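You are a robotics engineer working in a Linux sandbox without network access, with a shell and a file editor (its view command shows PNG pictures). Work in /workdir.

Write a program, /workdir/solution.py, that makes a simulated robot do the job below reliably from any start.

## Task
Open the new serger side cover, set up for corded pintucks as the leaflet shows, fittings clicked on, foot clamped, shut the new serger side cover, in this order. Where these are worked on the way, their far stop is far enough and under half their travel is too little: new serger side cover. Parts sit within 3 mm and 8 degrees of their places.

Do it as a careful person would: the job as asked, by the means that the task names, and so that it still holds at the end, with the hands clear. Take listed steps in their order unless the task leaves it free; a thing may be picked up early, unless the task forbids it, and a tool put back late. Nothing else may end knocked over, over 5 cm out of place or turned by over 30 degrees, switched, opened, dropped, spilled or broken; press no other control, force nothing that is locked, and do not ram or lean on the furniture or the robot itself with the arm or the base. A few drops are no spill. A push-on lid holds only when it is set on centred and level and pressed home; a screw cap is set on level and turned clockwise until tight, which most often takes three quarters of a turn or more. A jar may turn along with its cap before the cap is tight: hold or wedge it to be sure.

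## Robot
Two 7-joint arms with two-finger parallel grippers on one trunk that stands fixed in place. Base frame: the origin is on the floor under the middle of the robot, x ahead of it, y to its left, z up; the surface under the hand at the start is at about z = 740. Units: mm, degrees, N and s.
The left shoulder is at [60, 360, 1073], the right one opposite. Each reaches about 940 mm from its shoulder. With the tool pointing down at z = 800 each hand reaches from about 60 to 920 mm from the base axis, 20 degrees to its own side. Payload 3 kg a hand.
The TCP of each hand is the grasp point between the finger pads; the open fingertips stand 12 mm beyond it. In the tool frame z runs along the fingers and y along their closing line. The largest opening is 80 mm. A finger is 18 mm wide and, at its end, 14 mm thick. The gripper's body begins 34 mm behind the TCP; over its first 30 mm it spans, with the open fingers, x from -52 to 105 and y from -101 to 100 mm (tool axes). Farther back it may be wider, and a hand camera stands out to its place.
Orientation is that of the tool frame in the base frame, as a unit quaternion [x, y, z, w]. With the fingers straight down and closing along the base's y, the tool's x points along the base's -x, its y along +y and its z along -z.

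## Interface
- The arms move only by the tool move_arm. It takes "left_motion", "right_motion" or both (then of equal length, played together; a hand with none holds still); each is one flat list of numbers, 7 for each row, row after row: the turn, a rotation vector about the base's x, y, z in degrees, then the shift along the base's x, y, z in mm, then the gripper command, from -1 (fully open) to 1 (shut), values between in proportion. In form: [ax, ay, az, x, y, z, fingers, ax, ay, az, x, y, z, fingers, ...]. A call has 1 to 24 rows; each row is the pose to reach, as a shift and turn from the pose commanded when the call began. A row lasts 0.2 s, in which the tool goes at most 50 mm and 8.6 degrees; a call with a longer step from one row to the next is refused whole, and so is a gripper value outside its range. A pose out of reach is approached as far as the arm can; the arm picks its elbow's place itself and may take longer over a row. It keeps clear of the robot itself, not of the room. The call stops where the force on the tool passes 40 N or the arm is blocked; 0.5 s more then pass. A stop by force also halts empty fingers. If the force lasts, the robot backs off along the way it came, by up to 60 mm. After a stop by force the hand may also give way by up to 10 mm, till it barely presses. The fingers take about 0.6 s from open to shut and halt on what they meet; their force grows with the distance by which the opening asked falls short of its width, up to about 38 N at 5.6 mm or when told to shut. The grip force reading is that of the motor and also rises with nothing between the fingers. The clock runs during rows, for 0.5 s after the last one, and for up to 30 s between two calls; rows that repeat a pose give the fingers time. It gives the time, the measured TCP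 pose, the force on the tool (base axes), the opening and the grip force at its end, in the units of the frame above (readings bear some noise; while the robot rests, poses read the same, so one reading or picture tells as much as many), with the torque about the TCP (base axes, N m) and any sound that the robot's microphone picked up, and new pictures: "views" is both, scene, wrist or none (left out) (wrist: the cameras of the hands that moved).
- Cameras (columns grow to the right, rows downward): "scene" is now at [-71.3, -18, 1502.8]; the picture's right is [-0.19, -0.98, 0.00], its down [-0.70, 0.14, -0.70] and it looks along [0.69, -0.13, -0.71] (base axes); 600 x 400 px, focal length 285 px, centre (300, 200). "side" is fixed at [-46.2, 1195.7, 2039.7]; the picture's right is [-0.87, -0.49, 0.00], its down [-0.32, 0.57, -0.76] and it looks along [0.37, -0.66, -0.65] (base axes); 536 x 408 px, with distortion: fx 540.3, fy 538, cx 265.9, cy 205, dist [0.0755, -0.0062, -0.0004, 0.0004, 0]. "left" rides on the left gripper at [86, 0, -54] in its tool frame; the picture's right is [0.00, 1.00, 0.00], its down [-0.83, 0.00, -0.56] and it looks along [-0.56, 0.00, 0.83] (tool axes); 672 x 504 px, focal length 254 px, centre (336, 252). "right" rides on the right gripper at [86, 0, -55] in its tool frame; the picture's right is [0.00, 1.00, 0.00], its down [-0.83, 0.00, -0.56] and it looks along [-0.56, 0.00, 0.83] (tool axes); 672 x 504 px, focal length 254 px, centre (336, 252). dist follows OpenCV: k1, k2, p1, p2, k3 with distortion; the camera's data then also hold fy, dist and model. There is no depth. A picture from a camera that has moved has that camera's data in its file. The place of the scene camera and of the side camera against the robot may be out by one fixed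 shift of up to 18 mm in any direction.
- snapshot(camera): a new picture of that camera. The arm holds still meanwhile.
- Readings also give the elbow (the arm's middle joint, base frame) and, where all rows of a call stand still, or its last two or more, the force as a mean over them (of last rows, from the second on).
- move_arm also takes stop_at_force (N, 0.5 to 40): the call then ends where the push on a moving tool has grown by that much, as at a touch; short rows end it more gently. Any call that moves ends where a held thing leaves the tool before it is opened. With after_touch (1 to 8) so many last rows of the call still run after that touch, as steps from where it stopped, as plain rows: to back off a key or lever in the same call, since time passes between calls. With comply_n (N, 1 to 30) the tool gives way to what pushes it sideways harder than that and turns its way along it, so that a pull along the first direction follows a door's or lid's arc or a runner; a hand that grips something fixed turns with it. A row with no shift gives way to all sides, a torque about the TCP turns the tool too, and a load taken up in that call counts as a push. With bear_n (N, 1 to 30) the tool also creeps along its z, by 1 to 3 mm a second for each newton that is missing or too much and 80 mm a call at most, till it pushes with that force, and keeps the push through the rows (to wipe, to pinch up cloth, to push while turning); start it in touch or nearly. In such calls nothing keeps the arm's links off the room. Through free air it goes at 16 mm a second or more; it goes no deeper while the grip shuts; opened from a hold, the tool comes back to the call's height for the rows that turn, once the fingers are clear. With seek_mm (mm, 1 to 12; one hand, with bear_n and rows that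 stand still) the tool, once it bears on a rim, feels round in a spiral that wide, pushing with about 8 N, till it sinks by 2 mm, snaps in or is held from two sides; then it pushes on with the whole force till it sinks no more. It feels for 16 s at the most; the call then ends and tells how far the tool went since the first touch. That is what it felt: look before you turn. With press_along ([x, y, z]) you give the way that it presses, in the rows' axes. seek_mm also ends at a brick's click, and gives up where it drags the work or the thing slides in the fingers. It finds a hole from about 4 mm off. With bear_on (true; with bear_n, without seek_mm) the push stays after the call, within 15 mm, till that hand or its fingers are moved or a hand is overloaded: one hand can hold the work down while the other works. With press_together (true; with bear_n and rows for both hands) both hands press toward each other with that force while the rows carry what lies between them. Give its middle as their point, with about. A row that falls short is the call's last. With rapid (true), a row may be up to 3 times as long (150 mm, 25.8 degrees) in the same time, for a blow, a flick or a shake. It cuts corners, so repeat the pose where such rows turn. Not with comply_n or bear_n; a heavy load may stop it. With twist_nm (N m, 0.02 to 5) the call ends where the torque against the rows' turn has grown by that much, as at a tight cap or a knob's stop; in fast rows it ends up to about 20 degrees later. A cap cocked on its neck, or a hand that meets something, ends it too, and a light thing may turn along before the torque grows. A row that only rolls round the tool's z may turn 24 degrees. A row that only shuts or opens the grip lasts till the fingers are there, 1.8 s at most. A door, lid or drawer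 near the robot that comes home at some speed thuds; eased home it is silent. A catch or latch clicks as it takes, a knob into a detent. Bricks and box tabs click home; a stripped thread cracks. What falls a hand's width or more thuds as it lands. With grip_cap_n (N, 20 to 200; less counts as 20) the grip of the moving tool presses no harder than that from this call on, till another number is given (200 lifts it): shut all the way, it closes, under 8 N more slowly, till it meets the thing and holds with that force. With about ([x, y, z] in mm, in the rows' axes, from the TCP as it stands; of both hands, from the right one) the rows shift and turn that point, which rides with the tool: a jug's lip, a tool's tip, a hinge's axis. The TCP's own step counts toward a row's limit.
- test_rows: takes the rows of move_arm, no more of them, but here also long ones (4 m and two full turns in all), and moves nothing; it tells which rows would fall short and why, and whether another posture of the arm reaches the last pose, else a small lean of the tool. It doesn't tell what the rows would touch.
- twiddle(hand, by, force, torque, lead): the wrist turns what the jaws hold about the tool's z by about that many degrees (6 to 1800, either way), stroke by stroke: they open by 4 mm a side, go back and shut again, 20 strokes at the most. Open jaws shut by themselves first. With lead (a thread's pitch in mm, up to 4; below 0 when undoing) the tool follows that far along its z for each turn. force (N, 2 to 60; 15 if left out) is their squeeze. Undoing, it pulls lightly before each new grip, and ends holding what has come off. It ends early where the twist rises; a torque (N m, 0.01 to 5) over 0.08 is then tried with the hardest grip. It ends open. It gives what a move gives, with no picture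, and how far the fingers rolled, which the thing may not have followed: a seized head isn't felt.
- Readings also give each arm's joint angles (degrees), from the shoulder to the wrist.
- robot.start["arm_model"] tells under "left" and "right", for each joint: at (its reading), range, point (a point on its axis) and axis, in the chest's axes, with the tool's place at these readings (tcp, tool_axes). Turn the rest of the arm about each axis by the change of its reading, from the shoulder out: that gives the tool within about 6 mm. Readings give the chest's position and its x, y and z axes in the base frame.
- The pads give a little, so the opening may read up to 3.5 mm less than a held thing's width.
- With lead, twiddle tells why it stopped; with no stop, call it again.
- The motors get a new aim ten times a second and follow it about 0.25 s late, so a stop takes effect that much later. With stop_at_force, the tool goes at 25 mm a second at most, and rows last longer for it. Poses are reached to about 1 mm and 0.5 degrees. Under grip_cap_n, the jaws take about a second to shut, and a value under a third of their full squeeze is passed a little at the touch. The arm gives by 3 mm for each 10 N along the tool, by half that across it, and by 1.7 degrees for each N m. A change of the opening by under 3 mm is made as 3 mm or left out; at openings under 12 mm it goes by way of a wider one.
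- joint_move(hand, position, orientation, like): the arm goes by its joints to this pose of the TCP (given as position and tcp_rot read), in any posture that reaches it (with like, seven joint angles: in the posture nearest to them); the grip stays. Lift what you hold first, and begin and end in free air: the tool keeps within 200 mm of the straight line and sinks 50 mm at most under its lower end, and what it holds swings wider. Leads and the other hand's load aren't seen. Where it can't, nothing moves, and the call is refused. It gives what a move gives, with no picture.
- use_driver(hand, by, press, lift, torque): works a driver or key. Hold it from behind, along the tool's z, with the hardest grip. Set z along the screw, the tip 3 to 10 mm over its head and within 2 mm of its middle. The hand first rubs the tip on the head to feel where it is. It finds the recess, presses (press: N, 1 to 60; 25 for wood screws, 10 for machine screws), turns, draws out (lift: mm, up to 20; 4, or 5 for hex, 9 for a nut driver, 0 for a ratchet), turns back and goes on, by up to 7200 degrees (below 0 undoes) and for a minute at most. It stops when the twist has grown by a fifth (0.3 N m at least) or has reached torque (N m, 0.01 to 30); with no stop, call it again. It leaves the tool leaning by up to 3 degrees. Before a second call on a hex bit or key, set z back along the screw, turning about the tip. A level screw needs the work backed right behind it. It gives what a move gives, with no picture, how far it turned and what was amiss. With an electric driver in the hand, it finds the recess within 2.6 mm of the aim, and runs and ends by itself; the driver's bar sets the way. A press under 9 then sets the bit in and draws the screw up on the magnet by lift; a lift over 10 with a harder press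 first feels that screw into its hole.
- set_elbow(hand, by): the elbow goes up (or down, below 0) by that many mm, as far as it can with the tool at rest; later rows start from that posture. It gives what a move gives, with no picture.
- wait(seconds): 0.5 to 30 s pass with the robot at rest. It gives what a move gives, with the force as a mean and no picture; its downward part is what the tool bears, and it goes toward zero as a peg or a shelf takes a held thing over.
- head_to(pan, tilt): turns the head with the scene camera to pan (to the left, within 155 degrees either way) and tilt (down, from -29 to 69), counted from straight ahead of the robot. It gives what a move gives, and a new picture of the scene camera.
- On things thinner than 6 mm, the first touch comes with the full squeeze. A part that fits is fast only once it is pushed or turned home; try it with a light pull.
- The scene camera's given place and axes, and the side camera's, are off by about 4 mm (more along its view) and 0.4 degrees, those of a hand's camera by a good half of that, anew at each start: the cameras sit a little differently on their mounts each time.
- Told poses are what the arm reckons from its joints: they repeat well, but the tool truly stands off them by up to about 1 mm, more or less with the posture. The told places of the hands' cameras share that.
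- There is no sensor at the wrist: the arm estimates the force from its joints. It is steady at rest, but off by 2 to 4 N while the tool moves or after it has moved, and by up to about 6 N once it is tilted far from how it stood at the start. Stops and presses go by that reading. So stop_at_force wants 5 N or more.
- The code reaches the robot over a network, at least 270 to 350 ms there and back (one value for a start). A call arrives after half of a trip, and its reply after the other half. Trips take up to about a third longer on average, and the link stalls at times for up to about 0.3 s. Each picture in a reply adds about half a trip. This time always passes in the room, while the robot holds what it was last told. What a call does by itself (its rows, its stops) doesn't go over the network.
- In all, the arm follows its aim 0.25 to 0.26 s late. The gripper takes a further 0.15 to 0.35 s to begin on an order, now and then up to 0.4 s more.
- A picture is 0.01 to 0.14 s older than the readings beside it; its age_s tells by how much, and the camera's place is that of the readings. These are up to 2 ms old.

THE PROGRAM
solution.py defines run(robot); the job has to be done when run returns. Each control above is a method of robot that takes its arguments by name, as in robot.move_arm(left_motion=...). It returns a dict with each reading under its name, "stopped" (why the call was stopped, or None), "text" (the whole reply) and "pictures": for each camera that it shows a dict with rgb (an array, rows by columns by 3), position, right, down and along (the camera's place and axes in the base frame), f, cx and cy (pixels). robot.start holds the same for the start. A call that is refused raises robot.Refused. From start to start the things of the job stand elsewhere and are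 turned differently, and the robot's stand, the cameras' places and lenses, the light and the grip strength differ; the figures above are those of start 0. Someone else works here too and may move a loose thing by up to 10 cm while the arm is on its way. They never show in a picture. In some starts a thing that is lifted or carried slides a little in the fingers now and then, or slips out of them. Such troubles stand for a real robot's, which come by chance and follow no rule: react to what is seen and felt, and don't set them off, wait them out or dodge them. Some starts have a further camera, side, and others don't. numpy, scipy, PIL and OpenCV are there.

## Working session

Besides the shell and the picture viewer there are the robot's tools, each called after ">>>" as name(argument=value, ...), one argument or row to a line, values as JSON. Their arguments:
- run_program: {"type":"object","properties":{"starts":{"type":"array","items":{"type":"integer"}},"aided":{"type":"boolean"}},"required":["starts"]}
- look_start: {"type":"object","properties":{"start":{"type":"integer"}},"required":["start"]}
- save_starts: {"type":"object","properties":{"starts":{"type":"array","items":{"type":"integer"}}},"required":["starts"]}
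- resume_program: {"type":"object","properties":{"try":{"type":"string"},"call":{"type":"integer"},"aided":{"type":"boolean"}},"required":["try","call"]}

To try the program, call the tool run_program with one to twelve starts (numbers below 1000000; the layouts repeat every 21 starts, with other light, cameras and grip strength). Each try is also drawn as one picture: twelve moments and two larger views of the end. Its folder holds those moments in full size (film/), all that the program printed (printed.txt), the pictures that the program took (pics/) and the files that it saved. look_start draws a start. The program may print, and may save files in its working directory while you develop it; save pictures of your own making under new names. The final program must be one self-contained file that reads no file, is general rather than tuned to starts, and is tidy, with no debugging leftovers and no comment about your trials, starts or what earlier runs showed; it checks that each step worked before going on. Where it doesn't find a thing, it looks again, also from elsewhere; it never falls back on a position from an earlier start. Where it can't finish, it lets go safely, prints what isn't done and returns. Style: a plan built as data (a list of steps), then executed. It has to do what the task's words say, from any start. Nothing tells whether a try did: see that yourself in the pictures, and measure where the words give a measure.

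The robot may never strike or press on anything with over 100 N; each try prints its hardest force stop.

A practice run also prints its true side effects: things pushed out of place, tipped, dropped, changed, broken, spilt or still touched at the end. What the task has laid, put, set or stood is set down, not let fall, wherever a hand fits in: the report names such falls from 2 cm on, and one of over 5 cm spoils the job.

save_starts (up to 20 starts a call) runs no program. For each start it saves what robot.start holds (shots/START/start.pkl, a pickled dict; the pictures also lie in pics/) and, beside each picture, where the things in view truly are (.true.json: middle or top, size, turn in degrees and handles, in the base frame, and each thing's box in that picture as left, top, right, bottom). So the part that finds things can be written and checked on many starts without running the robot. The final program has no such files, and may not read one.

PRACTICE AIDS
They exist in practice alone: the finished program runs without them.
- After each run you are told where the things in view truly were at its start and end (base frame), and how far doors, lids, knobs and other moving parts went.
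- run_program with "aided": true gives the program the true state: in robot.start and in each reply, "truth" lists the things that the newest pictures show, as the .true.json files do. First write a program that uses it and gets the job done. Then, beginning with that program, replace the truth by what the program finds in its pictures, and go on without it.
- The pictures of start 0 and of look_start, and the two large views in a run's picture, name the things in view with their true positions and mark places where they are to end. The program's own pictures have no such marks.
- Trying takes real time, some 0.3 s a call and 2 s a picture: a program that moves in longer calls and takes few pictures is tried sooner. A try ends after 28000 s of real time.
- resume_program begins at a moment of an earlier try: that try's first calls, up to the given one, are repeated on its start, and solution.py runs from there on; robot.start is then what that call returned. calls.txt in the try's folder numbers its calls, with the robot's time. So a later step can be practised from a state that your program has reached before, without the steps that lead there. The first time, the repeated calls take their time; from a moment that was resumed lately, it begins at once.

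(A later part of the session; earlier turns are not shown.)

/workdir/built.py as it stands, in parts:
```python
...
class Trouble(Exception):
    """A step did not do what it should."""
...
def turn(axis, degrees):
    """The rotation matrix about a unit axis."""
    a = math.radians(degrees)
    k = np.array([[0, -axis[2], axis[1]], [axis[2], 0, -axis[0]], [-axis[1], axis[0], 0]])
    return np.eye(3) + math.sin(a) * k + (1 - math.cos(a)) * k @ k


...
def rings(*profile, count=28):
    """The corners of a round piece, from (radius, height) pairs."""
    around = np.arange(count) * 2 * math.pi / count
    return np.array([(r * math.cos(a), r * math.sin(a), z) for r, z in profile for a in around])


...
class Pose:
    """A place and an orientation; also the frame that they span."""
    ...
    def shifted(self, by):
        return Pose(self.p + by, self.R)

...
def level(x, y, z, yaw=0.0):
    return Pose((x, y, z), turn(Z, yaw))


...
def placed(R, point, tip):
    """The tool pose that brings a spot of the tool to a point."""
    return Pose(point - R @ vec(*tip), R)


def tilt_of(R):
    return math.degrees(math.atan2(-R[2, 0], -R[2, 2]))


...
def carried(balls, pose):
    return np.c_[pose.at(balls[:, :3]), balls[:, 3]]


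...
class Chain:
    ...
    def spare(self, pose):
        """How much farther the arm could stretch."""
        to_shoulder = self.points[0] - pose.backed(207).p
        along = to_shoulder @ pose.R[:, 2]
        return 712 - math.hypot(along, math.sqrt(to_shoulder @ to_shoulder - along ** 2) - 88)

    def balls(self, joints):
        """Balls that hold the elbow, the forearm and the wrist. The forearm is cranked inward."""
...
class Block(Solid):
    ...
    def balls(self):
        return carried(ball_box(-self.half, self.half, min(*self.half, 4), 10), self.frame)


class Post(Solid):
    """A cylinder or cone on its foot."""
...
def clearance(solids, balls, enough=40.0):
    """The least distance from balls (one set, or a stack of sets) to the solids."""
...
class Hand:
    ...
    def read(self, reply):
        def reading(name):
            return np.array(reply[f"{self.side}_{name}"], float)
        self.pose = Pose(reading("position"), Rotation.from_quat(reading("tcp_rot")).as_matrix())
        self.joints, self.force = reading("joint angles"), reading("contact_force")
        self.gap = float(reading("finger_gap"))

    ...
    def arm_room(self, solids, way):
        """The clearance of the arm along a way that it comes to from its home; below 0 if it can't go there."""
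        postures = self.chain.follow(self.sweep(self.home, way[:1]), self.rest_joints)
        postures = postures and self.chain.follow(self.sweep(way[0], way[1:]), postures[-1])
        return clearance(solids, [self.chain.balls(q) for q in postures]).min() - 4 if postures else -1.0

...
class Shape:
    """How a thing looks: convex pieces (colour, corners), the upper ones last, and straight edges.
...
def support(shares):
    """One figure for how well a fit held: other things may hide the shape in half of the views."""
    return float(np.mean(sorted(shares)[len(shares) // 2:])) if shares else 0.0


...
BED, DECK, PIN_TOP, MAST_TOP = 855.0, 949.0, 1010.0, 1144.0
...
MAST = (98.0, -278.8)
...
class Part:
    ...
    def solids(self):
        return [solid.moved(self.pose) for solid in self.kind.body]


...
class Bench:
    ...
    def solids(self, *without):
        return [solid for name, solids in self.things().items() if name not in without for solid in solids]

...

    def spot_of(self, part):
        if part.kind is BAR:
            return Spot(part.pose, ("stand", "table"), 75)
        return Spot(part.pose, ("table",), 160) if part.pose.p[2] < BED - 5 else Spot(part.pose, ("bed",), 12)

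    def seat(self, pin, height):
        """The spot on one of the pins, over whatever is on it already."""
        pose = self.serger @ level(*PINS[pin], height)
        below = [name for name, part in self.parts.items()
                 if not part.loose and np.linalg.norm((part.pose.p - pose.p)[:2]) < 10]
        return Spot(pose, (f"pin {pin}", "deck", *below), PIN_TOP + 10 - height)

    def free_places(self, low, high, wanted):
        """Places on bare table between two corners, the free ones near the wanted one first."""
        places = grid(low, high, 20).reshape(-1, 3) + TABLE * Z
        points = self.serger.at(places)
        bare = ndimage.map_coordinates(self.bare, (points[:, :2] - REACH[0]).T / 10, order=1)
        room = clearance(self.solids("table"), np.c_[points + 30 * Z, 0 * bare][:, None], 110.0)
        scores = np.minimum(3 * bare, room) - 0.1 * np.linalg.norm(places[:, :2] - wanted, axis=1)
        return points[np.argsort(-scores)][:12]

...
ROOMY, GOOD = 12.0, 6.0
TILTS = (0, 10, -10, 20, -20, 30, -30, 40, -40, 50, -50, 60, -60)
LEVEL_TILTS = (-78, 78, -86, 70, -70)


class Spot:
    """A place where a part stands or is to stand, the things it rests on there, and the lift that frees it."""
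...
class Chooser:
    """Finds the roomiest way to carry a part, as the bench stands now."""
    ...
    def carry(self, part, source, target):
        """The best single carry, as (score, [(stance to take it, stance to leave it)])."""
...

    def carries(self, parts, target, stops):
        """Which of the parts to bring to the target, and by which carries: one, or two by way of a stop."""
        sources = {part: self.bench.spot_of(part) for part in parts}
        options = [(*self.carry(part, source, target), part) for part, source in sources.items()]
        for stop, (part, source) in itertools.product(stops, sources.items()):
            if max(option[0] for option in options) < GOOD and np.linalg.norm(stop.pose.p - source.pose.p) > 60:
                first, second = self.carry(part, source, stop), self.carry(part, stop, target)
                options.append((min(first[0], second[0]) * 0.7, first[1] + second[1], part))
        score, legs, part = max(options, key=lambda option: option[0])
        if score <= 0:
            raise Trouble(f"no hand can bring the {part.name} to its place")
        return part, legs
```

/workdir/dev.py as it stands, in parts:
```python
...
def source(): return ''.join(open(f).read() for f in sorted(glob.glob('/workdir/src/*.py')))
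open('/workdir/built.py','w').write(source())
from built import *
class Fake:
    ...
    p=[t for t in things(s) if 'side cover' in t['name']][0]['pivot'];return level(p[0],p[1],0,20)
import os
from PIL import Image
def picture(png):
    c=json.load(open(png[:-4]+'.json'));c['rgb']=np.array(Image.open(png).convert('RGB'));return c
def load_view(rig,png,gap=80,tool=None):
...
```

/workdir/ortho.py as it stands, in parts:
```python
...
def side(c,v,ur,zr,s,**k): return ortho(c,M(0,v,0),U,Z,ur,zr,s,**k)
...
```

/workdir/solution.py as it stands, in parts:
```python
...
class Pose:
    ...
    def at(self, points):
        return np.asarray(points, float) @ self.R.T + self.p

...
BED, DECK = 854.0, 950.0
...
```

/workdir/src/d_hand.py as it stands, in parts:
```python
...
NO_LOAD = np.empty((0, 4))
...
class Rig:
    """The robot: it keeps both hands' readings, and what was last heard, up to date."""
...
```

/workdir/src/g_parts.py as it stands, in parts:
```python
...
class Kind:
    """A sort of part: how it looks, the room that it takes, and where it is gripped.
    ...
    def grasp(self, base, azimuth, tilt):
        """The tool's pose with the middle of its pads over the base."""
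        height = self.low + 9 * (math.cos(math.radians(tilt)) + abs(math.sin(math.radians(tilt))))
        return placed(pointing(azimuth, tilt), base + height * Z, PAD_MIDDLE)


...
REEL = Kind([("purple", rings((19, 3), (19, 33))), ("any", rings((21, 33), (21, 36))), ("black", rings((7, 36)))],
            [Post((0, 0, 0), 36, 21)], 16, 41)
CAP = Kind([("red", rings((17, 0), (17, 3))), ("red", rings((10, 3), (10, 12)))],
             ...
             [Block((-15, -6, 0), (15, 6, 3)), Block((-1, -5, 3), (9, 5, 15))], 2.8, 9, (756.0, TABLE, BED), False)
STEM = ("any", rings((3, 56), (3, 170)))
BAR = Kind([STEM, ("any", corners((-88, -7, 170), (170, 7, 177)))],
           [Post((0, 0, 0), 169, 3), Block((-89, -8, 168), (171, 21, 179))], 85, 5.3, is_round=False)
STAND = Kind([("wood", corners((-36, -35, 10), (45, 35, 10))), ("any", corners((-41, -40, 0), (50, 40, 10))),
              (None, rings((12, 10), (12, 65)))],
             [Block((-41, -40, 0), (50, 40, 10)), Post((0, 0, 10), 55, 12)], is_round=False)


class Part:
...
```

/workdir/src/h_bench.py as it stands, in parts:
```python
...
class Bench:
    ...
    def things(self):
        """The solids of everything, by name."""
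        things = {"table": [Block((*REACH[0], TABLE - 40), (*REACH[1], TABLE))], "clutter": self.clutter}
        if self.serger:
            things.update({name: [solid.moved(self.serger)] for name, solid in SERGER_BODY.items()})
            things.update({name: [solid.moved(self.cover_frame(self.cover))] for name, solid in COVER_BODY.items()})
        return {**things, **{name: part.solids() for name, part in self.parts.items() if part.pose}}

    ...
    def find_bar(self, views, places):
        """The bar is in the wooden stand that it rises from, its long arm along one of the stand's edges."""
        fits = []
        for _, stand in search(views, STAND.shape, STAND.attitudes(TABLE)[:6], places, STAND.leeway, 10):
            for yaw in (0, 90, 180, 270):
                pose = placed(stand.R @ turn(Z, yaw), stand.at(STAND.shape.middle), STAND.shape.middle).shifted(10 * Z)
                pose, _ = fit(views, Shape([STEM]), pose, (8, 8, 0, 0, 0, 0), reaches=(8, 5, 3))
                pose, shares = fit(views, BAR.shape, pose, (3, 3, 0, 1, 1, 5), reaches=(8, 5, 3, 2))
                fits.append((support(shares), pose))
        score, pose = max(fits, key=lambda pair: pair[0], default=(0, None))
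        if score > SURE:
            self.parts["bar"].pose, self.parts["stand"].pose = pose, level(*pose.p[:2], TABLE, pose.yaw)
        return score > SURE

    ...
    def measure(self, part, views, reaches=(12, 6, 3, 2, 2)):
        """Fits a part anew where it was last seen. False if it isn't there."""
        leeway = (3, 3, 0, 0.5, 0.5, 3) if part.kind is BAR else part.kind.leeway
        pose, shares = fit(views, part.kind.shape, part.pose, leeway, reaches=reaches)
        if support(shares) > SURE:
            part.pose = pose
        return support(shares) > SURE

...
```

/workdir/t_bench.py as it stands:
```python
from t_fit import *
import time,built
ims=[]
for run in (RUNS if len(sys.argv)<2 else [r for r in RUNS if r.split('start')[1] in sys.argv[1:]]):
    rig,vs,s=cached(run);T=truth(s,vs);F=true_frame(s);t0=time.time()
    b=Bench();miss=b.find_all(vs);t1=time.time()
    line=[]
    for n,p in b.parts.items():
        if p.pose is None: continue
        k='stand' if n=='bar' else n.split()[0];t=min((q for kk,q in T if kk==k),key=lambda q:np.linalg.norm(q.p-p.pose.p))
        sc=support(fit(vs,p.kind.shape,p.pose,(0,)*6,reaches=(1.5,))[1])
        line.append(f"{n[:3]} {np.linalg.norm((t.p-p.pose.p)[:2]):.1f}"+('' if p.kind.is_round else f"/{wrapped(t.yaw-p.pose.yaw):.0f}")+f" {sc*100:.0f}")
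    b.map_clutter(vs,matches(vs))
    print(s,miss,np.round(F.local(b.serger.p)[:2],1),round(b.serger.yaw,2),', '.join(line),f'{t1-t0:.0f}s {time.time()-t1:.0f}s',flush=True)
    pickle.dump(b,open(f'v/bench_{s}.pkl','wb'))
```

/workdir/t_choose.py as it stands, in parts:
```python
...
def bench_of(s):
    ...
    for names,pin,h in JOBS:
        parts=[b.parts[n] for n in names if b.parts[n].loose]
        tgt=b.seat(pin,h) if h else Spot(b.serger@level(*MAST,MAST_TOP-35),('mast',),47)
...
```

View /workdir/v/a.png

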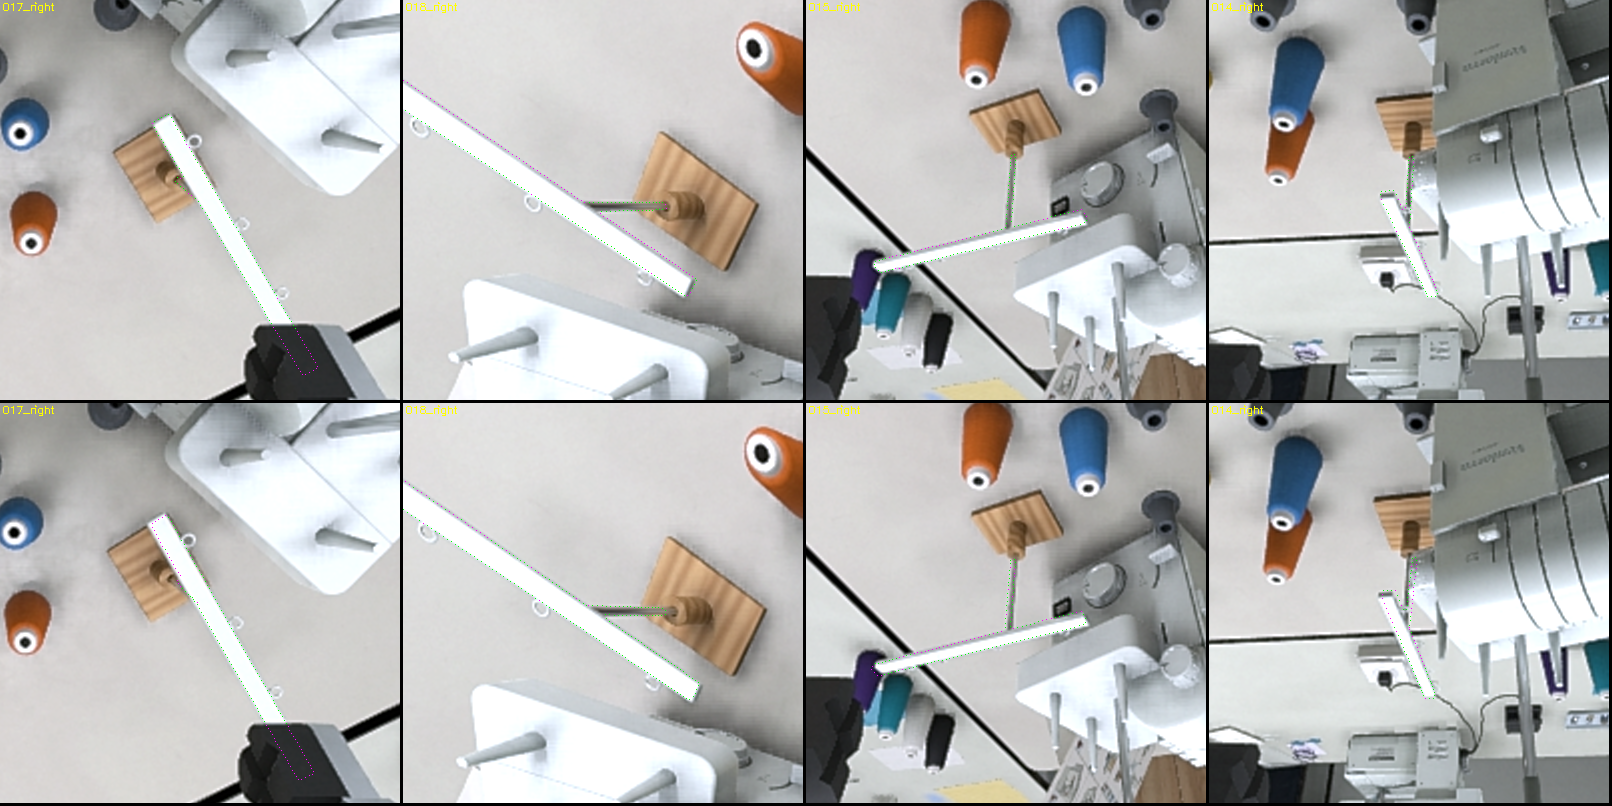

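```bash
cd /workdir && python - <<'EOF'
def sub(p,old,new,count=1):
    s=open(p).read();assert old in s,(p,old);open(p,'w').write(s.replace(old,new,count))
p='src/h_bench.py'
sub(p,'''                pose = placed(stand.R @ turn(Z, yaw), stand.at(STAND.shape.middle), STAND.shape.middle).shifted(10 * Z)
                pose, _ = fit(views, Shape([STEM]), pose, (8, 8, 0, 0, 0, 0), reaches=(8, 5, 3))
                pose, shares = fit(views, BAR.shape, pose, (3, 3, 0, 1, 1, 5), reaches=(8, 5, 3, 2))
                fits.append((support(shares), pose))
''','''                pose = placed(stand.R @ turn(Z, yaw), stand.at(STAND.shape.middle), STAND.shape.middle)
                pose, _ = fit(views, STANDING_BAR, pose, STAND.leeway, reaches=(8, 5, 3, 2))
                pose, shares = fit(views, BAR.shape, pose.shifted(10 * Z), BAR.leeway, reaches=(2, 2))
                fits.append((support(shares), pose))
''')
sub(p,'''        leeway = (3, 3, 0, 0.5, 0.5, 3) if part.kind is BAR else part.kind.leeway
        pose, shares = fit(views, part.kind.shape, part.pose, leeway, reaches=reaches)''','''        pose, shares = fit(views, part.kind.shape, part.pose, part.kind.leeway, reaches=reaches)''')
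p='src/g_parts.py'
sub(p,'''STEM = ("any", rings((3, 56), (3, 170)))
BAR = Kind([STEM, ("any",''','''BAR = Kind([("any", rings((3, 56), (3, 170))), ("any",''')
sub(p,'''Post((0, 0, 10), 55, 12)], is_round=False)
''','''Post((0, 0, 10), 55, 12)], is_round=False)
STANDING_BAR = Shape(STAND.shape.pieces + [(colour, points + 10 * Z) for colour, points in BAR.shape.pieces])
''')
sub(p,'[Post((0, 0, 0), 36, 21)], 16, 41)','[Post((0, 0, 0), 36, 21)], 24, 41)')
EOF
python t_bench.py 0 13 4 6| cut -c1-220 &
cat > t_dbg.py <<'EOF'
from t_choose import *
s=0;rig=Rig(Fake(s));b=bench_of(s);b.cover=55
c=Chooser(b,(rig.right,rig.left));h=rig.right
b.parts['holder 2'].pose=b.parts['holder 3'].pose=None
p=b.parts['holder 1'];own=h.balls(p.kind.opening,NO_LOAD)
for t in (30,35,40,45,-60):
  for az in ((100,110,120,130) if t>0 else (-80,-70,-60)):
    pose=p.kind.grasp(p.pose.p,az,t);B=carried(own,pose)
    r=sorted((round(float(clearance(v,B)),1),k) for k,v in b.things().items() if k!=p.name)
    print(t,az,r[:3])
EOF
python t_dbg.py; wait
```

```text
30 100 [(-0.5, 'pillar'), (5.2, 'feed lever'), (9.7, 'blue cone')]
30 110 [(1.4, 'pillar'), (2.9, 'handwheel'), (3.1, 'blue cone')]
30 120 [(-13.4, 'handwheel'), (-0.5, 'pillar'), (2.5, 'feed lever')]
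30 130 [(-21.2, 'handwheel'), (-5.7, 'pillar'), (-5.6, 'deck')]
35 100 [(5.5, 'pillar'), (7.9, 'blue cone'), (8.2, 'feed lever')]
35 110 [(1.1, 'blue cone'), (6.4, 'feed lever'), (6.8, 'handwheel')]
35 120 [(-9.6, 'handwheel'), (4.1, 'blue cone'), (4.3, 'feed lever')]
35 130 [(-19.3, 'handwheel'), (-4.0, 'bar'), (-2.0, 'pillar')]
40 100 [(6.8, 'blue cone'), (7.9, 'table'), (9.6, 'feed lever')]
40 110 [(0.0, 'blue cone'), (7.2, 'feed lever'), (7.9, 'table')]
40 120 [(-5.9, 'handwheel'), (3.1, 'blue cone'), (5.3, 'feed lever')]
40 130 [(-22.5, 'handwheel'), (-2.0, 'bar'), (0.8, 'pillar')]
45 100 [(-2.1, 'table'), (6.5, 'blue cone'), (10.6, 'feed lever')]
45 110 [(-2.1, 'table'), (-0.1, 'blue cone'), (7.9, 'feed lever')]
45 120 [(-2.3, 'handwheel'), (-2.1, 'table'), (2.8, 'blue cone')]
45 130 [(-19.1, 'handwheel'), (-2.1, 'table'), (0.8, 'pillar')]
-60 -80 [(-21.6, 'blue cone'), (11.3, 'pillar'), (14.3, 'feed lever')]
-60 -70 [(-33.7, 'blue cone'), (11.1, 'pillar'), (11.3, 'feed lever')]
-60 -60 [(-27.8, 'blue cone'), (5.9, 'pillar'), (7.3, 'handwheel')]Traceback (most recent call last):
  File "/workdir/t_bench.py", line 1, in <module>
    from t_fit import *
  File "/workdir/t_fit.py", line 2, in <module>
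    SHAPES={'holder':HOLDER.shape,'reel':REEL.shape,'cap':CAP.shape,'foot':FOOT.shape,'guide':GUIDE.shape,'stand':STAND.shape,**{c:cone_kind(c).shape for c in ('orange','yellow','blue')}}
                     ^^^^^^
NameError: name 'HOLDER' is not defined
```

```bash
cd /workdir && python - <<'EOF'
def sub(p,old,new,count=1):
    s=open(p).read();assert old in s,(p,old);open(p,'w').write(s.replace(old,new,count))
sub('dev.py',"open('/workdir/built.py','w').write(source())\n","import os\nif open('/workdir/built.py').read()!=source():\n    open(f'/workdir/built.{os.getpid()}','w').write(source());os.replace(f'/workdir/built.{os.getpid()}','/workdir/built.py')\n")
p='src/i_stance.py'
s=open(p).read()
a=s.index('    def carries(self')
s=s[:a]+'''    def carries(self, parts, target):
        """The best way to bring one of the parts to the target, in one carry or by way of a stop: (score, part, legs)."""
        sources = {part: self.bench.spot_of(part) for part in parts}
        options = [(*self.carry(part, source, target), part) for part, source in sources.items()]
        stops = [] if parts[0].kind is BAR else [Spot(self.bench.serger @ level(*BED_STOP), ("bed",), 12),
                                                 *self.table_spots(parts)[:1]]
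        for stop, (part, source) in itertools.product(stops, sources.items()):
            if max(option[0] for option in options) < GOOD and np.linalg.norm(stop.pose.p - source.pose.p) > 60:
                first, second = self.carry(part, source, stop), self.carry(part, stop, target)
                options.append((min(first[0], second[0]) * 0.8, first[1] + second[1], part))
        score, legs, part = max(options, key=lambda option: option[0])
        return score, part, legs

    def table_spots(self, parts):
        """Free spots to the right of the serger, well away from the parts."""
        away = [Post(part.pose.p, 100, 130) for part in parts]
        return [Spot(Pose(place), ("table",), 160)
                for place in self.bench.free_places((-320, -700), (260, -200), (-80, -470), away)]

    def next_move(self, parts, target):
        """The part to carry next and its legs: one of the parts, or a neighbour that has to make room for it."""
        score, part, legs = self.carries(parts, target)
        neighbours = sorted((other for other in self.bench.parts.values()
                             if other.loose and other.kind.is_round and other not in parts),
                            key=lambda other: np.linalg.norm(other.pose.p - part.pose.p))[:4]
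        for group in [[other] for other in neighbours] + [neighbours] if score < GOOD / 2 and neighbours else ():
            if Chooser(self.bench.lacking(group), self.hands).carries(parts, target)[0] > score + 2:
                for other, spot in itertools.product(group, self.table_spots(parts)[:4]):
                    room, aside = self.carry(other, self.bench.spot_of(other), spot)
                    if room > GOOD / 2:
                        return other, aside
        if score <= 0:
            raise Trouble(f"no hand can bring the {part.name} to its place")
        return part, legs
'''
s=s.replace('LEVEL_TILTS = (-78, 78, -86, 70, -70)\n','LEVEL_TILTS = (-78, 78, -86, 70, -70)\nBED_STOP = (-90, -138, BED)\n')
open(p,'w').write(s)
p='src/h_bench.py'
sub(p,'def free_places(self, low, high, wanted):','def free_places(self, low, high, wanted, avoid=()):')
sub(p,'room = clearance(self.solids("table"), np.c_[points','room = clearance([*self.solids("table"), *avoid], np.c_[points')
sub(p,'''    def spot_of(self''','''    def lacking(self, parts):
        other = copy.copy(self)
        other.parts = {name: part for name, part in self.parts.items() if part not in parts}
        return other

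    def spot_of(self''')
s=open('t_choose.py').read()
a=s.index("        parts=[b.parts");
s=s[:a]+'''      for rep in range(5):
        parts=[b.parts[n] for n in names if b.parts[n].loose]
        tgt=b.seat(pin,h) if h else Spot(b.serger@level(*MAST,MAST_TOP-35),('mast',),47)
        try: part,legs=Chooser(b,(rig.right,rig.left)).next_move(parts,tgt)
        except Trouble as t: line.append(f'!!{names[0][:3]}{pin}');part=parts[0];legs=[]
        if legs: line.append(f"{'ASIDE-'*(part not in parts)}{part.name[:3]}{pin if h else ''}:"+'+'.join(f"{a.hand.side[0].upper()}{tilt_of(a.pose.R):.0f}({a.score:.0f}{'s'*(len(a.loaded)>1)},{c.score:.0f})" for a,c in legs).replace('(12,12)',''))
        if part in parts: part.pose,part.loose=tgt.pose,False;break
        part.pose=legs[-1][1].spot.pose
    print(s,' '.join(line),f'{time.time()-t0:.0f}s',flush=True)
'''
open('t_choose.py','w').write(s)
EOF
python -c "import dev"; export OMP_NUM_THREADS=1; python t_bench.py 0 13 4 6| cut -c1-150; (python t_choose.py 0 1 2 3 4 5 6 7 8 9 10 > v/c1.txt 2>&1 & python t_choose.py 11 12 13 14 15 16 17 18 19 20 > v/c2.txt 2>&1; wait); cat v/c1.txt v/c2.txt
```

```text
0 [] [ 0.2 -0.2] 19.94 gui 0.2/-3 100, foo 0.4/0 94, ree 0.6 92, cap 1.3 100, bar 1.5/0 85, sta 1.5/0 80, hol 0.6 100, hol 0.8 99, hol 1.3 86, ora 1.3
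13 [] [-0.1  0.6] 20.04 gui 0.6/2 99, foo 0.7/-1 93, ree 0.5 88, cap 0.7 100, bar 1.2/-1 95, sta 1.2/-1 87, hol 0.6 99, hol 0.7 100, hol 0.9 98, ora 0
4 [] [ 0.3 -1.2] 19.89 gui 1.1/0 100, foo 1.0/-0 98, ree 1.4 88, cap 2.6 100, bar 1.8/-0 90, sta 1.8/-0 85, hol 1.3 100, hol 1.6 99, hol 1.8 77, ora 2
6 [] [-1.   0.3] 20.01 gui 1.6/1 100, foo 1.6/0 99, ree 1.3 89, cap 1.4 98, bar 7.2/1 82, sta 7.2/1 81, hol 0.9 100, hol 1.8 99, hol 1.7 99, ora 1.6 9
0 hol1:R10 hol0:R0 ASIDE-blu2:R0 hol2:R-60(11s,12) yel1:R0 ora0:R0 blu2:R0 ree3:R0(12,3) cap3:R20 bar:R-78 16s
1 hol1:R10 hol0:R0 hol2:R20 yel1:R0 ora0:R10(10,12) blu2:R-60(12s,12) ree3:R0(12,3) cap3:R20 bar:R78(7,12) 9s
2 !!hol1 hol0:R-20(12,11) hol2:R-10(12,7) yel1:R60(12,9) ora0:R20 blu2:R30 ree3:R0(12,3) cap3:R20 bar:R-70 12s
3 hol1:R10 hol0:R0 hol2:R20 yel1:R0 ora0:R0 blu2:R30 ree3:R40(12s,12)+R0(12,3) cap3:R20 bar:R-78 8s
4 hol1:R10 hol0:R0 ASIDE-blu2:R-10 hol2:R-60(12s,12) yel1:R0 ora0:R0(11,12) blu2:R0 ree3:R40+R0(12,3) cap3:R20 bar:R78 21s
5 hol1:R10 hol0:R0 hol2:R20 yel1:R0 ora0:R0 blu2:R20 ree3:R0(12,3) cap3:R20 bar:R-78 5s
6 hol1:R10 hol0:R0 hol2:R20 yel1:R0 ora0:R0 !!blu2 ree3:R-50(5,12)+R0(12,3) cap3:R30 bar:R78 23s
7 hol1:R10 hol0:R0 hol2:R20 yel1:R0 ora0:R0 blu2:R40(12s,12) ree3:R0(12,3) cap3:R20 bar:R-78 7s
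8 hol1:R10 hol0:R0 hol2:R20 yel1:R0 ora0:R20 blu2:R20 ree3:R30+R0(12,3) cap3:R20 bar:R78 8s
9 hol1:L30(12,11) hol0:R10 hol2:R-50(7s,12) yel1:R60(12,9) ora0:R10 blu2:R20 ree3:R0(12,3) cap3:R20 bar:R78 12s
10 hol1:R10 hol0:R0 hol2:R20 yel1:R0 ora0:R0 blu2:R0 ree3:R30+R0(12,3) cap3:R20 bar:R78 6s
11 hol1:R10 hol0:R0 hol2:R40(9,12) yel1:R0 ora0:R0 blu2:R20 ree3:R0(12,3) cap3:R20 bar:R78 7s
12 hol1:R10 hol0:R0 hol2:R20 yel1:R0 ora0:R0 blu2:R30 ree3:R30+R0(12,3) cap3:R20 bar:R-78 7s
13 !!hol1 hol0:R-20(10,12)+L-20(12,11) !!hol2 yel1:R10+L50 ora0:R-50 blu2:R50(12s,12) ree3:R0(12,3) cap3:R20 bar:R78 25s
14 hol1:L30 hol0:R10 hol2:R30 yel1:R60(12,9) ora0:R10 blu2:R30 ree3:R0(12,3) cap3:R20 bar:R78 8s
15 hol1:L20 hol0:L0 hol2:R20(12,11) yel1:R60(12,9) ora0:R10 blu2:R20 ree3:R40+R0(12,3) cap3:R20 bar:R78 11s
16 hol1:R10 hol0:R0 hol2:R20 yel1:R0 ora0:R0 blu2:R20 ree3:R30+R0(12,3) cap3:R20 bar:R78 6s
17 !!hol1 hol0:R-10 !!hol2 yel1:R50 ora0:R20 blu2:R50(7,12) ree3:R0(12,3) cap3:R20 bar:R78 16s
18 hol1:L20 hol0:R10 hol2:R30 yel1:R60(12,9) ora0:R10 blu2:L50(11s,12)+R10 ree3:R0(12,3) cap3:R20 bar:R78 9s
19 hol1:R10 hol0:R0 ASIDE-blu2:R10 hol2:R40 yel1:R0 ora0:R0 blu2:R10 ree3:R40+R0(12,3) cap3:R20 bar:R-78 20s
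20 hol1:R10 hol0:R0 hol2:R30 yel1:R0 ora0:R0 blu2:R10 ree3:R-60(12s,12)+R0(12,3) cap3:R20 bar:R78 11s
```

```bash
cd /workdir && export OMP_NUM_THREADS=1 && cat > t_dbg.py <<'EOF'
from t_choose import *
def why(b,h,kind,base,tilts,skip=(),step=5,top=2):
    T={k:v for k,v in b.things().items() if k not in skip};own=h.balls(kind.opening,NO_LOAD)
    for t in tilts:
        out=[]
        P=[(az,kind.grasp(base,az,t)) for az in np.arange(-175,180,step)+h.middle]
        P=[(a,p) for a,p in P if h.chain.spare(p)>-5]
        if not P: continue
        B=np.array([carried(own,p) for a,p in P]);R={k:clearance(v,B) for k,v in T.items() if v};R['spare']=np.array([h.chain.spare(p) for a,p in P])
        m=np.min(list(R.values()),0)
        for i in np.argsort(-m)[:top]:
            out.append((P[i][0],[(k,round(float(v[i]))) for k,v in sorted(R.items(),key=lambda kv:kv[1][i])[:2]],round(h.arm_room(b.solids(*skip),[P[i][1].shifted(60*Z),P[i][1]]))))
        if m.max()>-4: print(' ',h.side,t,out)
if __name__=='__main__':
  s=0;rig=Rig(Fake(s));b=bench_of(s);b.cover=55
  for n,k in (('orange cone',0),('yellow cone',1),('blue cone',2)): b.parts[n].pose=b.seat(k,DECK+4).pose
  print('reel');why(b,rig.right,REEL,b.seat(3,DECK).pose.p,(0,20,30,40,50,60,-30,-50),('pin 3',),top=1)
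  for s in (2,13,17):
    rig=Rig(Fake(s));b=bench_of(s);b.cover=55
    for pin in (1,2):
      for up in (0,15,25):
        if s==2 and pin==2: continue
        print(s,'pin',pin,'up',up)
        for h in (rig.right,rig.left): why(b,h,HOLDER,b.seat(pin,DECK+up).pose.p,(-60,-50,-40,-30,-20,20,30,40,50,60,70),(f'pin {pin}',),top=1)
EOF
python t_dbg.py
```

```text
reel
  right 0 [(np.float64(140.0), [('blue cone', 3), ('thread guides', 3)], 36)]
  right 20 [(np.float64(80.0), [('dial', 2), ('head', 3)], 36)]
  right 30 [(np.float64(80.0), [('dial', 2), ('head', 3)], 36)]
  right 40 [(np.float64(95.0), [('dial', 2), ('head', 11)], 36)]
  right 50 [(np.float64(95.0), [('dial', 2), ('head', 11)], 36)]
  right 60 [(np.float64(110.0), [('dial', 2), ('blue cone', 9)], 36)]
  right -30 [(np.float64(-85.0), [('dial', 2), ('mast', 8)], 36)]
  right -50 [(np.float64(-85.0), [('dial', 2), ('head', 11)], 36)]
2 pin 1 up 0
  right -30 [(np.float64(125.0), [('pin 0', -1), ('head', 0)], 36)]
  right -20 [(np.float64(120.0), [('mast', 0), ('pin 0', 4)], 30)]
  right 20 [(np.float64(-60.0), [('mast', 0), ('head', 4)], 28)]
  right 30 [(np.float64(-60.0), [('head', 0), ('spare', 8)], 36)]
  left -50 [(np.float64(90.0), [('thread guides', 1), ('pin 0', 3)], 36)]
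  left -40 [(np.float64(90.0), [('spare', -2), ('pin 0', 4)], -1)]
  left -30 [(np.float64(-235.0), [('pin 0', -1), ('head', 0)], 36)]
  left -20 [(np.float64(-240.0), [('spare', -4), ('mast', 0)], -1)]
  left 20 [(np.float64(-60.0), [('spare', -4), ('mast', 0)], -1)]
  left 30 [(np.float64(-75.0), [('head', 3), ('spare', 7)], 36)]
  left 40 [(np.float64(-85.0), [('head', 5), ('spare', 8)], 36)]
2 pin 1 up 15
  right -50 [(np.float64(140.0), [('head', 0), ('mast', 3)], 23)]
  right -40 [(np.float64(130.0), [('pin 0', 5), ('mast', 6)], 36)]
  right -30 [(np.float64(120.0), [('spare', 6), ('pin 0', 7)], 36)]
  right -20 [(np.float64(120.0), [('mast', 0), ('spare', 2)], -1)]
  right 20 [(np.float64(-60.0), [('mast', 0), ('spare', 2)], -1)]
  right 30 [(np.float64(-60.0), [('spare', 6), ('mast', 8)], 36)]
  right 40 [(np.float64(-60.0), [('head', 8), ('spare', 9)], 36)]
  right 50 [(np.float64(-60.0), [('head', 1), ('deck', 3)], 25)]
  left -60 [(np.float64(90.0), [('pin 0', 3), ('thread guides', 8)], 36)]
  left -50 [(np.float64(90.0), [('pin 0', 4), ('spare', 7)], 36)]
  left -40 [(np.float64(-230.0), [('pin 0', 5), ('mast', 6)], 36)]
  left -30 [(np.float64(-245.0), [('pin 0', 7), ('mast', 13)], 36)]
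  left 30 [(np.float64(-65.0), [('mast', 13), ('head', 14)], 36)]
  left 40 [(np.float64(-80.0), [('head', 13), ('spare', 15)], 36)]
  left 50 [(np.float64(-70.0), [('deck', 3), ('head', 3)], 36)]
2 pin 1 up 25
  right -60 [(np.float64(145.0), [('head', 2), ('mast', 4)], 18)]
  right -50 [(np.float64(135.0), [('mast', 8), ('head', 10)], 31)]
  right -40 [(np.float64(130.0), [('mast', 6), ('pin 0', 9)], 36)]
  right -30 [(np.float64(120.0), [('spare', 4), ('mast', 8)], -1)]
  right -20 [(np.float64(120.0), [('mast', 0), ('spare', 1)], -1)]
  right 20 [(np.float64(-60.0), [('mast', 0), ('spare', 1)], -1)]
  right 30 [(np.float64(-60.0), [('spare', 4), ('mast', 8)], 36)]
  right 40 [(np.float64(-55.0), [('mast', 11), ('head', 17)], 36)]
  right 50 [(np.float64(-55.0), [('head', 10), ('deck', 13)], 34)]
  left -60 [(np.float64(90.0), [('pin 0', 4), ('spare', 15)], 36)]
  left -50 [(np.float64(-225.0), [('mast', 8), ('head', 10)], 7)]
  left -40 [(np.float64(-230.0), [('mast', 6), ('pin 0', 9)], 36)]
  left -30 [(np.float64(-245.0), [('mast', 13), ('spare', 15)], 36)]
  left 30 [(np.float64(-65.0), [('mast', 13), ('spare', 15)], 36)]
  left 40 [(np.float64(-75.0), [('pin 0', 17), ('mast', 18)], 36)]
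  left 50 [(np.float64(-85.0), [('deck', 13), ('pin 0', 18)], 36)]
13 pin 1 up 0
  left -30 [(np.float64(-235.0), [('pin 0', -1), ('head', 0)], 36)]
  left 30 [(np.float64(-55.0), [('head', -1), ('spare', 2)], 36)]
  left 40 [(np.float64(-75.0), [('spare', -3), ('head', -2)], -1)]
13 pin 1 up 15
  right -50 [(np.float64(145.0), [('mast', -2), ('head', 1)], 9)]
  left -60 [(np.float64(95.0), [('spare', -4), ('pin 0', -3)], -1)]
  left -50 [(np.float64(-220.0), [('head', 0), ('mast', 3)], -5)]
  left -40 [(np.float64(-230.0), [('pin 0', 5), ('mast', 6)], 36)]
  left -30 [(np.float64(-235.0), [('spare', 1), ('mast', 3)], -1)]
  left 30 [(np.float64(-55.0), [('spare', 1), ('mast', 3)], 36)]
  left 40 [(np.float64(-65.0), [('head', 9), ('spare', 11)], 36)]
  left 50 [(np.float64(-70.0), [('deck', 3), ('head', 3)], 36)]
13 pin 1 up 25
  right -60 [(np.float64(145.0), [('head', 2), ('mast', 4)], 0)]
  right -50 [(np.float64(145.0), [('mast', -2), ('spare', 7)], 18)]
  left -60 [(np.float64(-215.0), [('head', 2), ('mast', 4)], -51)]
  left -50 [(np.float64(-225.0), [('mast', 8), ('head', 10)], 8)]
  left -40 [(np.float64(-230.0), [('mast', 6), ('pin 0', 9)], 36)]
  left -30 [(np.float64(-235.0), [('spare', 0), ('mast', 3)], -1)]
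  left 30 [(np.float64(-55.0), [('spare', 0), ('mast', 3)], -1)]
  left 40 [(np.float64(-60.0), [('mast', 16), ('spare', 16)], 36)]
  left 50 [(np.float64(-70.0), [('head', 12), ('pin 0', 13)], 36)]
13 pin 2 up 0
  right -50 [(np.float64(-100.0), [('pin 3', -3), ('head', 2)], 36)]
  right -40 [(np.float64(235.0), [('head', -2), ('mast', -1)], 36)]
  right -30 [(np.float64(245.0), [('head', 1), ('mast', 3)], -1)]
  right -20 [(np.float64(195.0), [('mast', -3), ('spare', 8)], 36)]
  right 30 [(np.float64(65.0), [('head', 1), ('mast', 3)], 36)]
  right 40 [(np.float64(55.0), [('mast', -2), ('head', -1)], 36)]
  right 50 [(np.float64(80.0), [('pin 3', -4), ('head', 3)], 36)]
13 pin 2 up 15
  right -60 [(np.float64(-105.0), [('head', 2), ('pin 3', 2)], 36)]
  right -50 [(np.float64(-100.0), [('pin 3', 5), ('spare', 5)], 36)]
  right -40 [(np.float64(245.0), [('head', 8), ('mast', 11)], -1)]
  right -30 [(np.float64(245.0), [('mast', 3), ('spare', 5)], -1)]
  right -20 [(np.float64(195.0), [('mast', -3), ('spare', 6)], 36)]
  right 30 [(np.float64(65.0), [('mast', 3), ('spare', 5)], 36)]
  right 40 [(np.float64(65.0), [('head', 8), ('mast', 11)], 36)]
  right 50 [(np.float64(80.0), [('pin 3', 5), ('spare', 5)], 36)]
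  right 60 [(np.float64(75.0), [('head', 2), ('pin 3', 2)], 36)]
13 pin 2 up 25
  right -60 [(np.float64(-100.0), [('pin 3', 6), ('spare', 12)], 36)]
  right -50 [(np.float64(240.0), [('head', 11), ('mast', 11)], -1)]
  right -40 [(np.float64(245.0), [('mast', 11), ('head', 17)], -1)]
  right -30 [(np.float64(245.0), [('mast', 3), ('spare', 4)], -1)]
  right -20 [(np.float64(195.0), [('mast', -3), ('spare', 5)], 36)]
  right 30 [(np.float64(65.0), [('mast', 3), ('spare', 4)], 36)]
  right 40 [(np.float64(70.0), [('spare', 14), ('head', 17)], 36)]
  right 50 [(np.float64(60.0), [('head', 11), ('mast', 11)], 36)]
  right 60 [(np.float64(80.0), [('pin 3', 6), ('spare', 12)], 36)]
  right 70 [(np.float64(75.0), [('pin 3', 2), ('head', 4)], 36)]
17 pin 1 up 0
  right -30 [(np.float64(125.0), [('pin 0', -1), ('head', 0)], 36)]
  right -20 [(np.float64(115.0), [('pin 0', 5), ('head', 5)], 36)]
  right 20 [(np.float64(-65.0), [('head', 5), ('mast', 5)], 36)]
  right 30 [(np.float64(-70.0), [('head', 1), ('spare', 3)], 36)]
  right 40 [(np.float64(-70.0), [('head', -4), ('spare', 6)], 36)]
17 pin 1 up 15
  right -50 [(np.float64(140.0), [('head', 0), ('mast', 3)], 16)]
  right -40 [(np.float64(130.0), [('pin 0', 5), ('mast', 6)], 36)]
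  right -30 [(np.float64(115.0), [('pin 0', 7), ('spare', 11)], 36)]
  right -20 [(np.float64(115.0), [('spare', 3), ('mast', 5)], -1)]
  right 20 [(np.float64(-65.0), [('spare', 3), ('mast', 5)], -1)]
  right 30 [(np.float64(-65.0), [('spare', 11), ('mast', 13)], 36)]
  right 40 [(np.float64(-65.0), [('head', 9), ('pin 0', 16)], 36)]
  right 50 [(np.float64(-70.0), [('deck', 3), ('head', 3)], 22)]
17 pin 1 up 25
  right -60 [(np.float64(145.0), [('head', 2), ('mast', 4)], 15)]
  right -50 [(np.float64(135.0), [('mast', 8), ('head', 10)], 24)]
  right -40 [(np.float64(130.0), [('mast', 6), ('pin 0', 9)], 36)]
  right -30 [(np.float64(115.0), [('spare', 9), ('mast', 13)], 36)]
  right -20 [(np.float64(115.0), [('spare', 1), ('mast', 5)], -1)]
  right 20 [(np.float64(-65.0), [('spare', 1), ('mast', 5)], -1)]
  right 30 [(np.float64(-65.0), [('spare', 9), ('mast', 13)], 36)]
  right 40 [(np.float64(-60.0), [('mast', 16), ('head', 17)], 36)]
  right 50 [(np.float64(-65.0), [('head', 11), ('pin 0', 13)], 31)]
17 pin 2 up 0
  right -50 [(np.float64(-100.0), [('pin 3', -3), ('head', 2)], 36)]
  right -40 [(np.float64(-100.0), [('head', 1), ('pin 3', 2)], 36)]
  right -30 [(np.float64(245.0), [('head', 1), ('mast', 3)], -1)]
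  right -20 [(np.float64(-105.0), [('spare', 0), ('head', 4)], -1)]
  right 20 [(np.float64(70.0), [('mast', 2), ('head', 6)], 11)]
  right 30 [(np.float64(65.0), [('head', 1), ('mast', 3)], 20)]
  right 40 [(np.float64(80.0), [('pin 3', 2), ('head', 2)], 36)]
  right 50 [(np.float64(80.0), [('pin 3', -4), ('head', 3)], 36)]
17 pin 2 up 15
  right -60 [(np.float64(-105.0), [('head', 2), ('pin 3', 2)], 36)]
  right -50 [(np.float64(-100.0), [('pin 3', 5), ('spare', 9)], 36)]
  right -40 [(np.float64(245.0), [('head', 8), ('mast', 11)], -1)]
  right -30 [(np.float64(-105.0), [('spare', 7), ('head', 13)], 36)]
  right -20 [(np.float64(-105.0), [('spare', -3), ('mast', 8)], -1)]
  right 20 [(np.float64(70.0), [('mast', 2), ('spare', 4)], -1)]
  right 30 [(np.float64(70.0), [('mast', 10), ('head', 14)], 34)]
  right 40 [(np.float64(65.0), [('head', 8), ('mast', 11)], 36)]
  right 50 [(np.float64(80.0), [('pin 3', 5), ('spare', 9)], 36)]
  right 60 [(np.float64(75.0), [('head', 2), ('pin 3', 2)], 36)]
17 pin 2 up 25
  right -60 [(np.float64(-100.0), [('pin 3', 6), ('spare', 11)], 36)]
  right -50 [(np.float64(240.0), [('head', 11), ('mast', 11)], -1)]
  right -40 [(np.float64(-105.0), [('spare', 15), ('head', 17)], 36)]
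  right -30 [(np.float64(-105.0), [('spare', 6), ('mast', 16)], 36)]
  right -20 [(np.float64(195.0), [('mast', -3), ('pin 1', 36)], 34)]
  right 20 [(np.float64(70.0), [('spare', 2), ('mast', 2)], -1)]
  right 30 [(np.float64(70.0), [('mast', 10), ('spare', 15)], 36)]
  right 40 [(np.float64(70.0), [('head', 17), ('mast', 17)], 36)]
  right 50 [(np.float64(60.0), [('head', 11), ('mast', 11)], 36)]
  right 60 [(np.float64(80.0), [('pin 3', 6), ('spare', 11)], 36)]
  right 70 [(np.float64(75.0), [('pin 3', 2), ('head', 4)], 36)]
```

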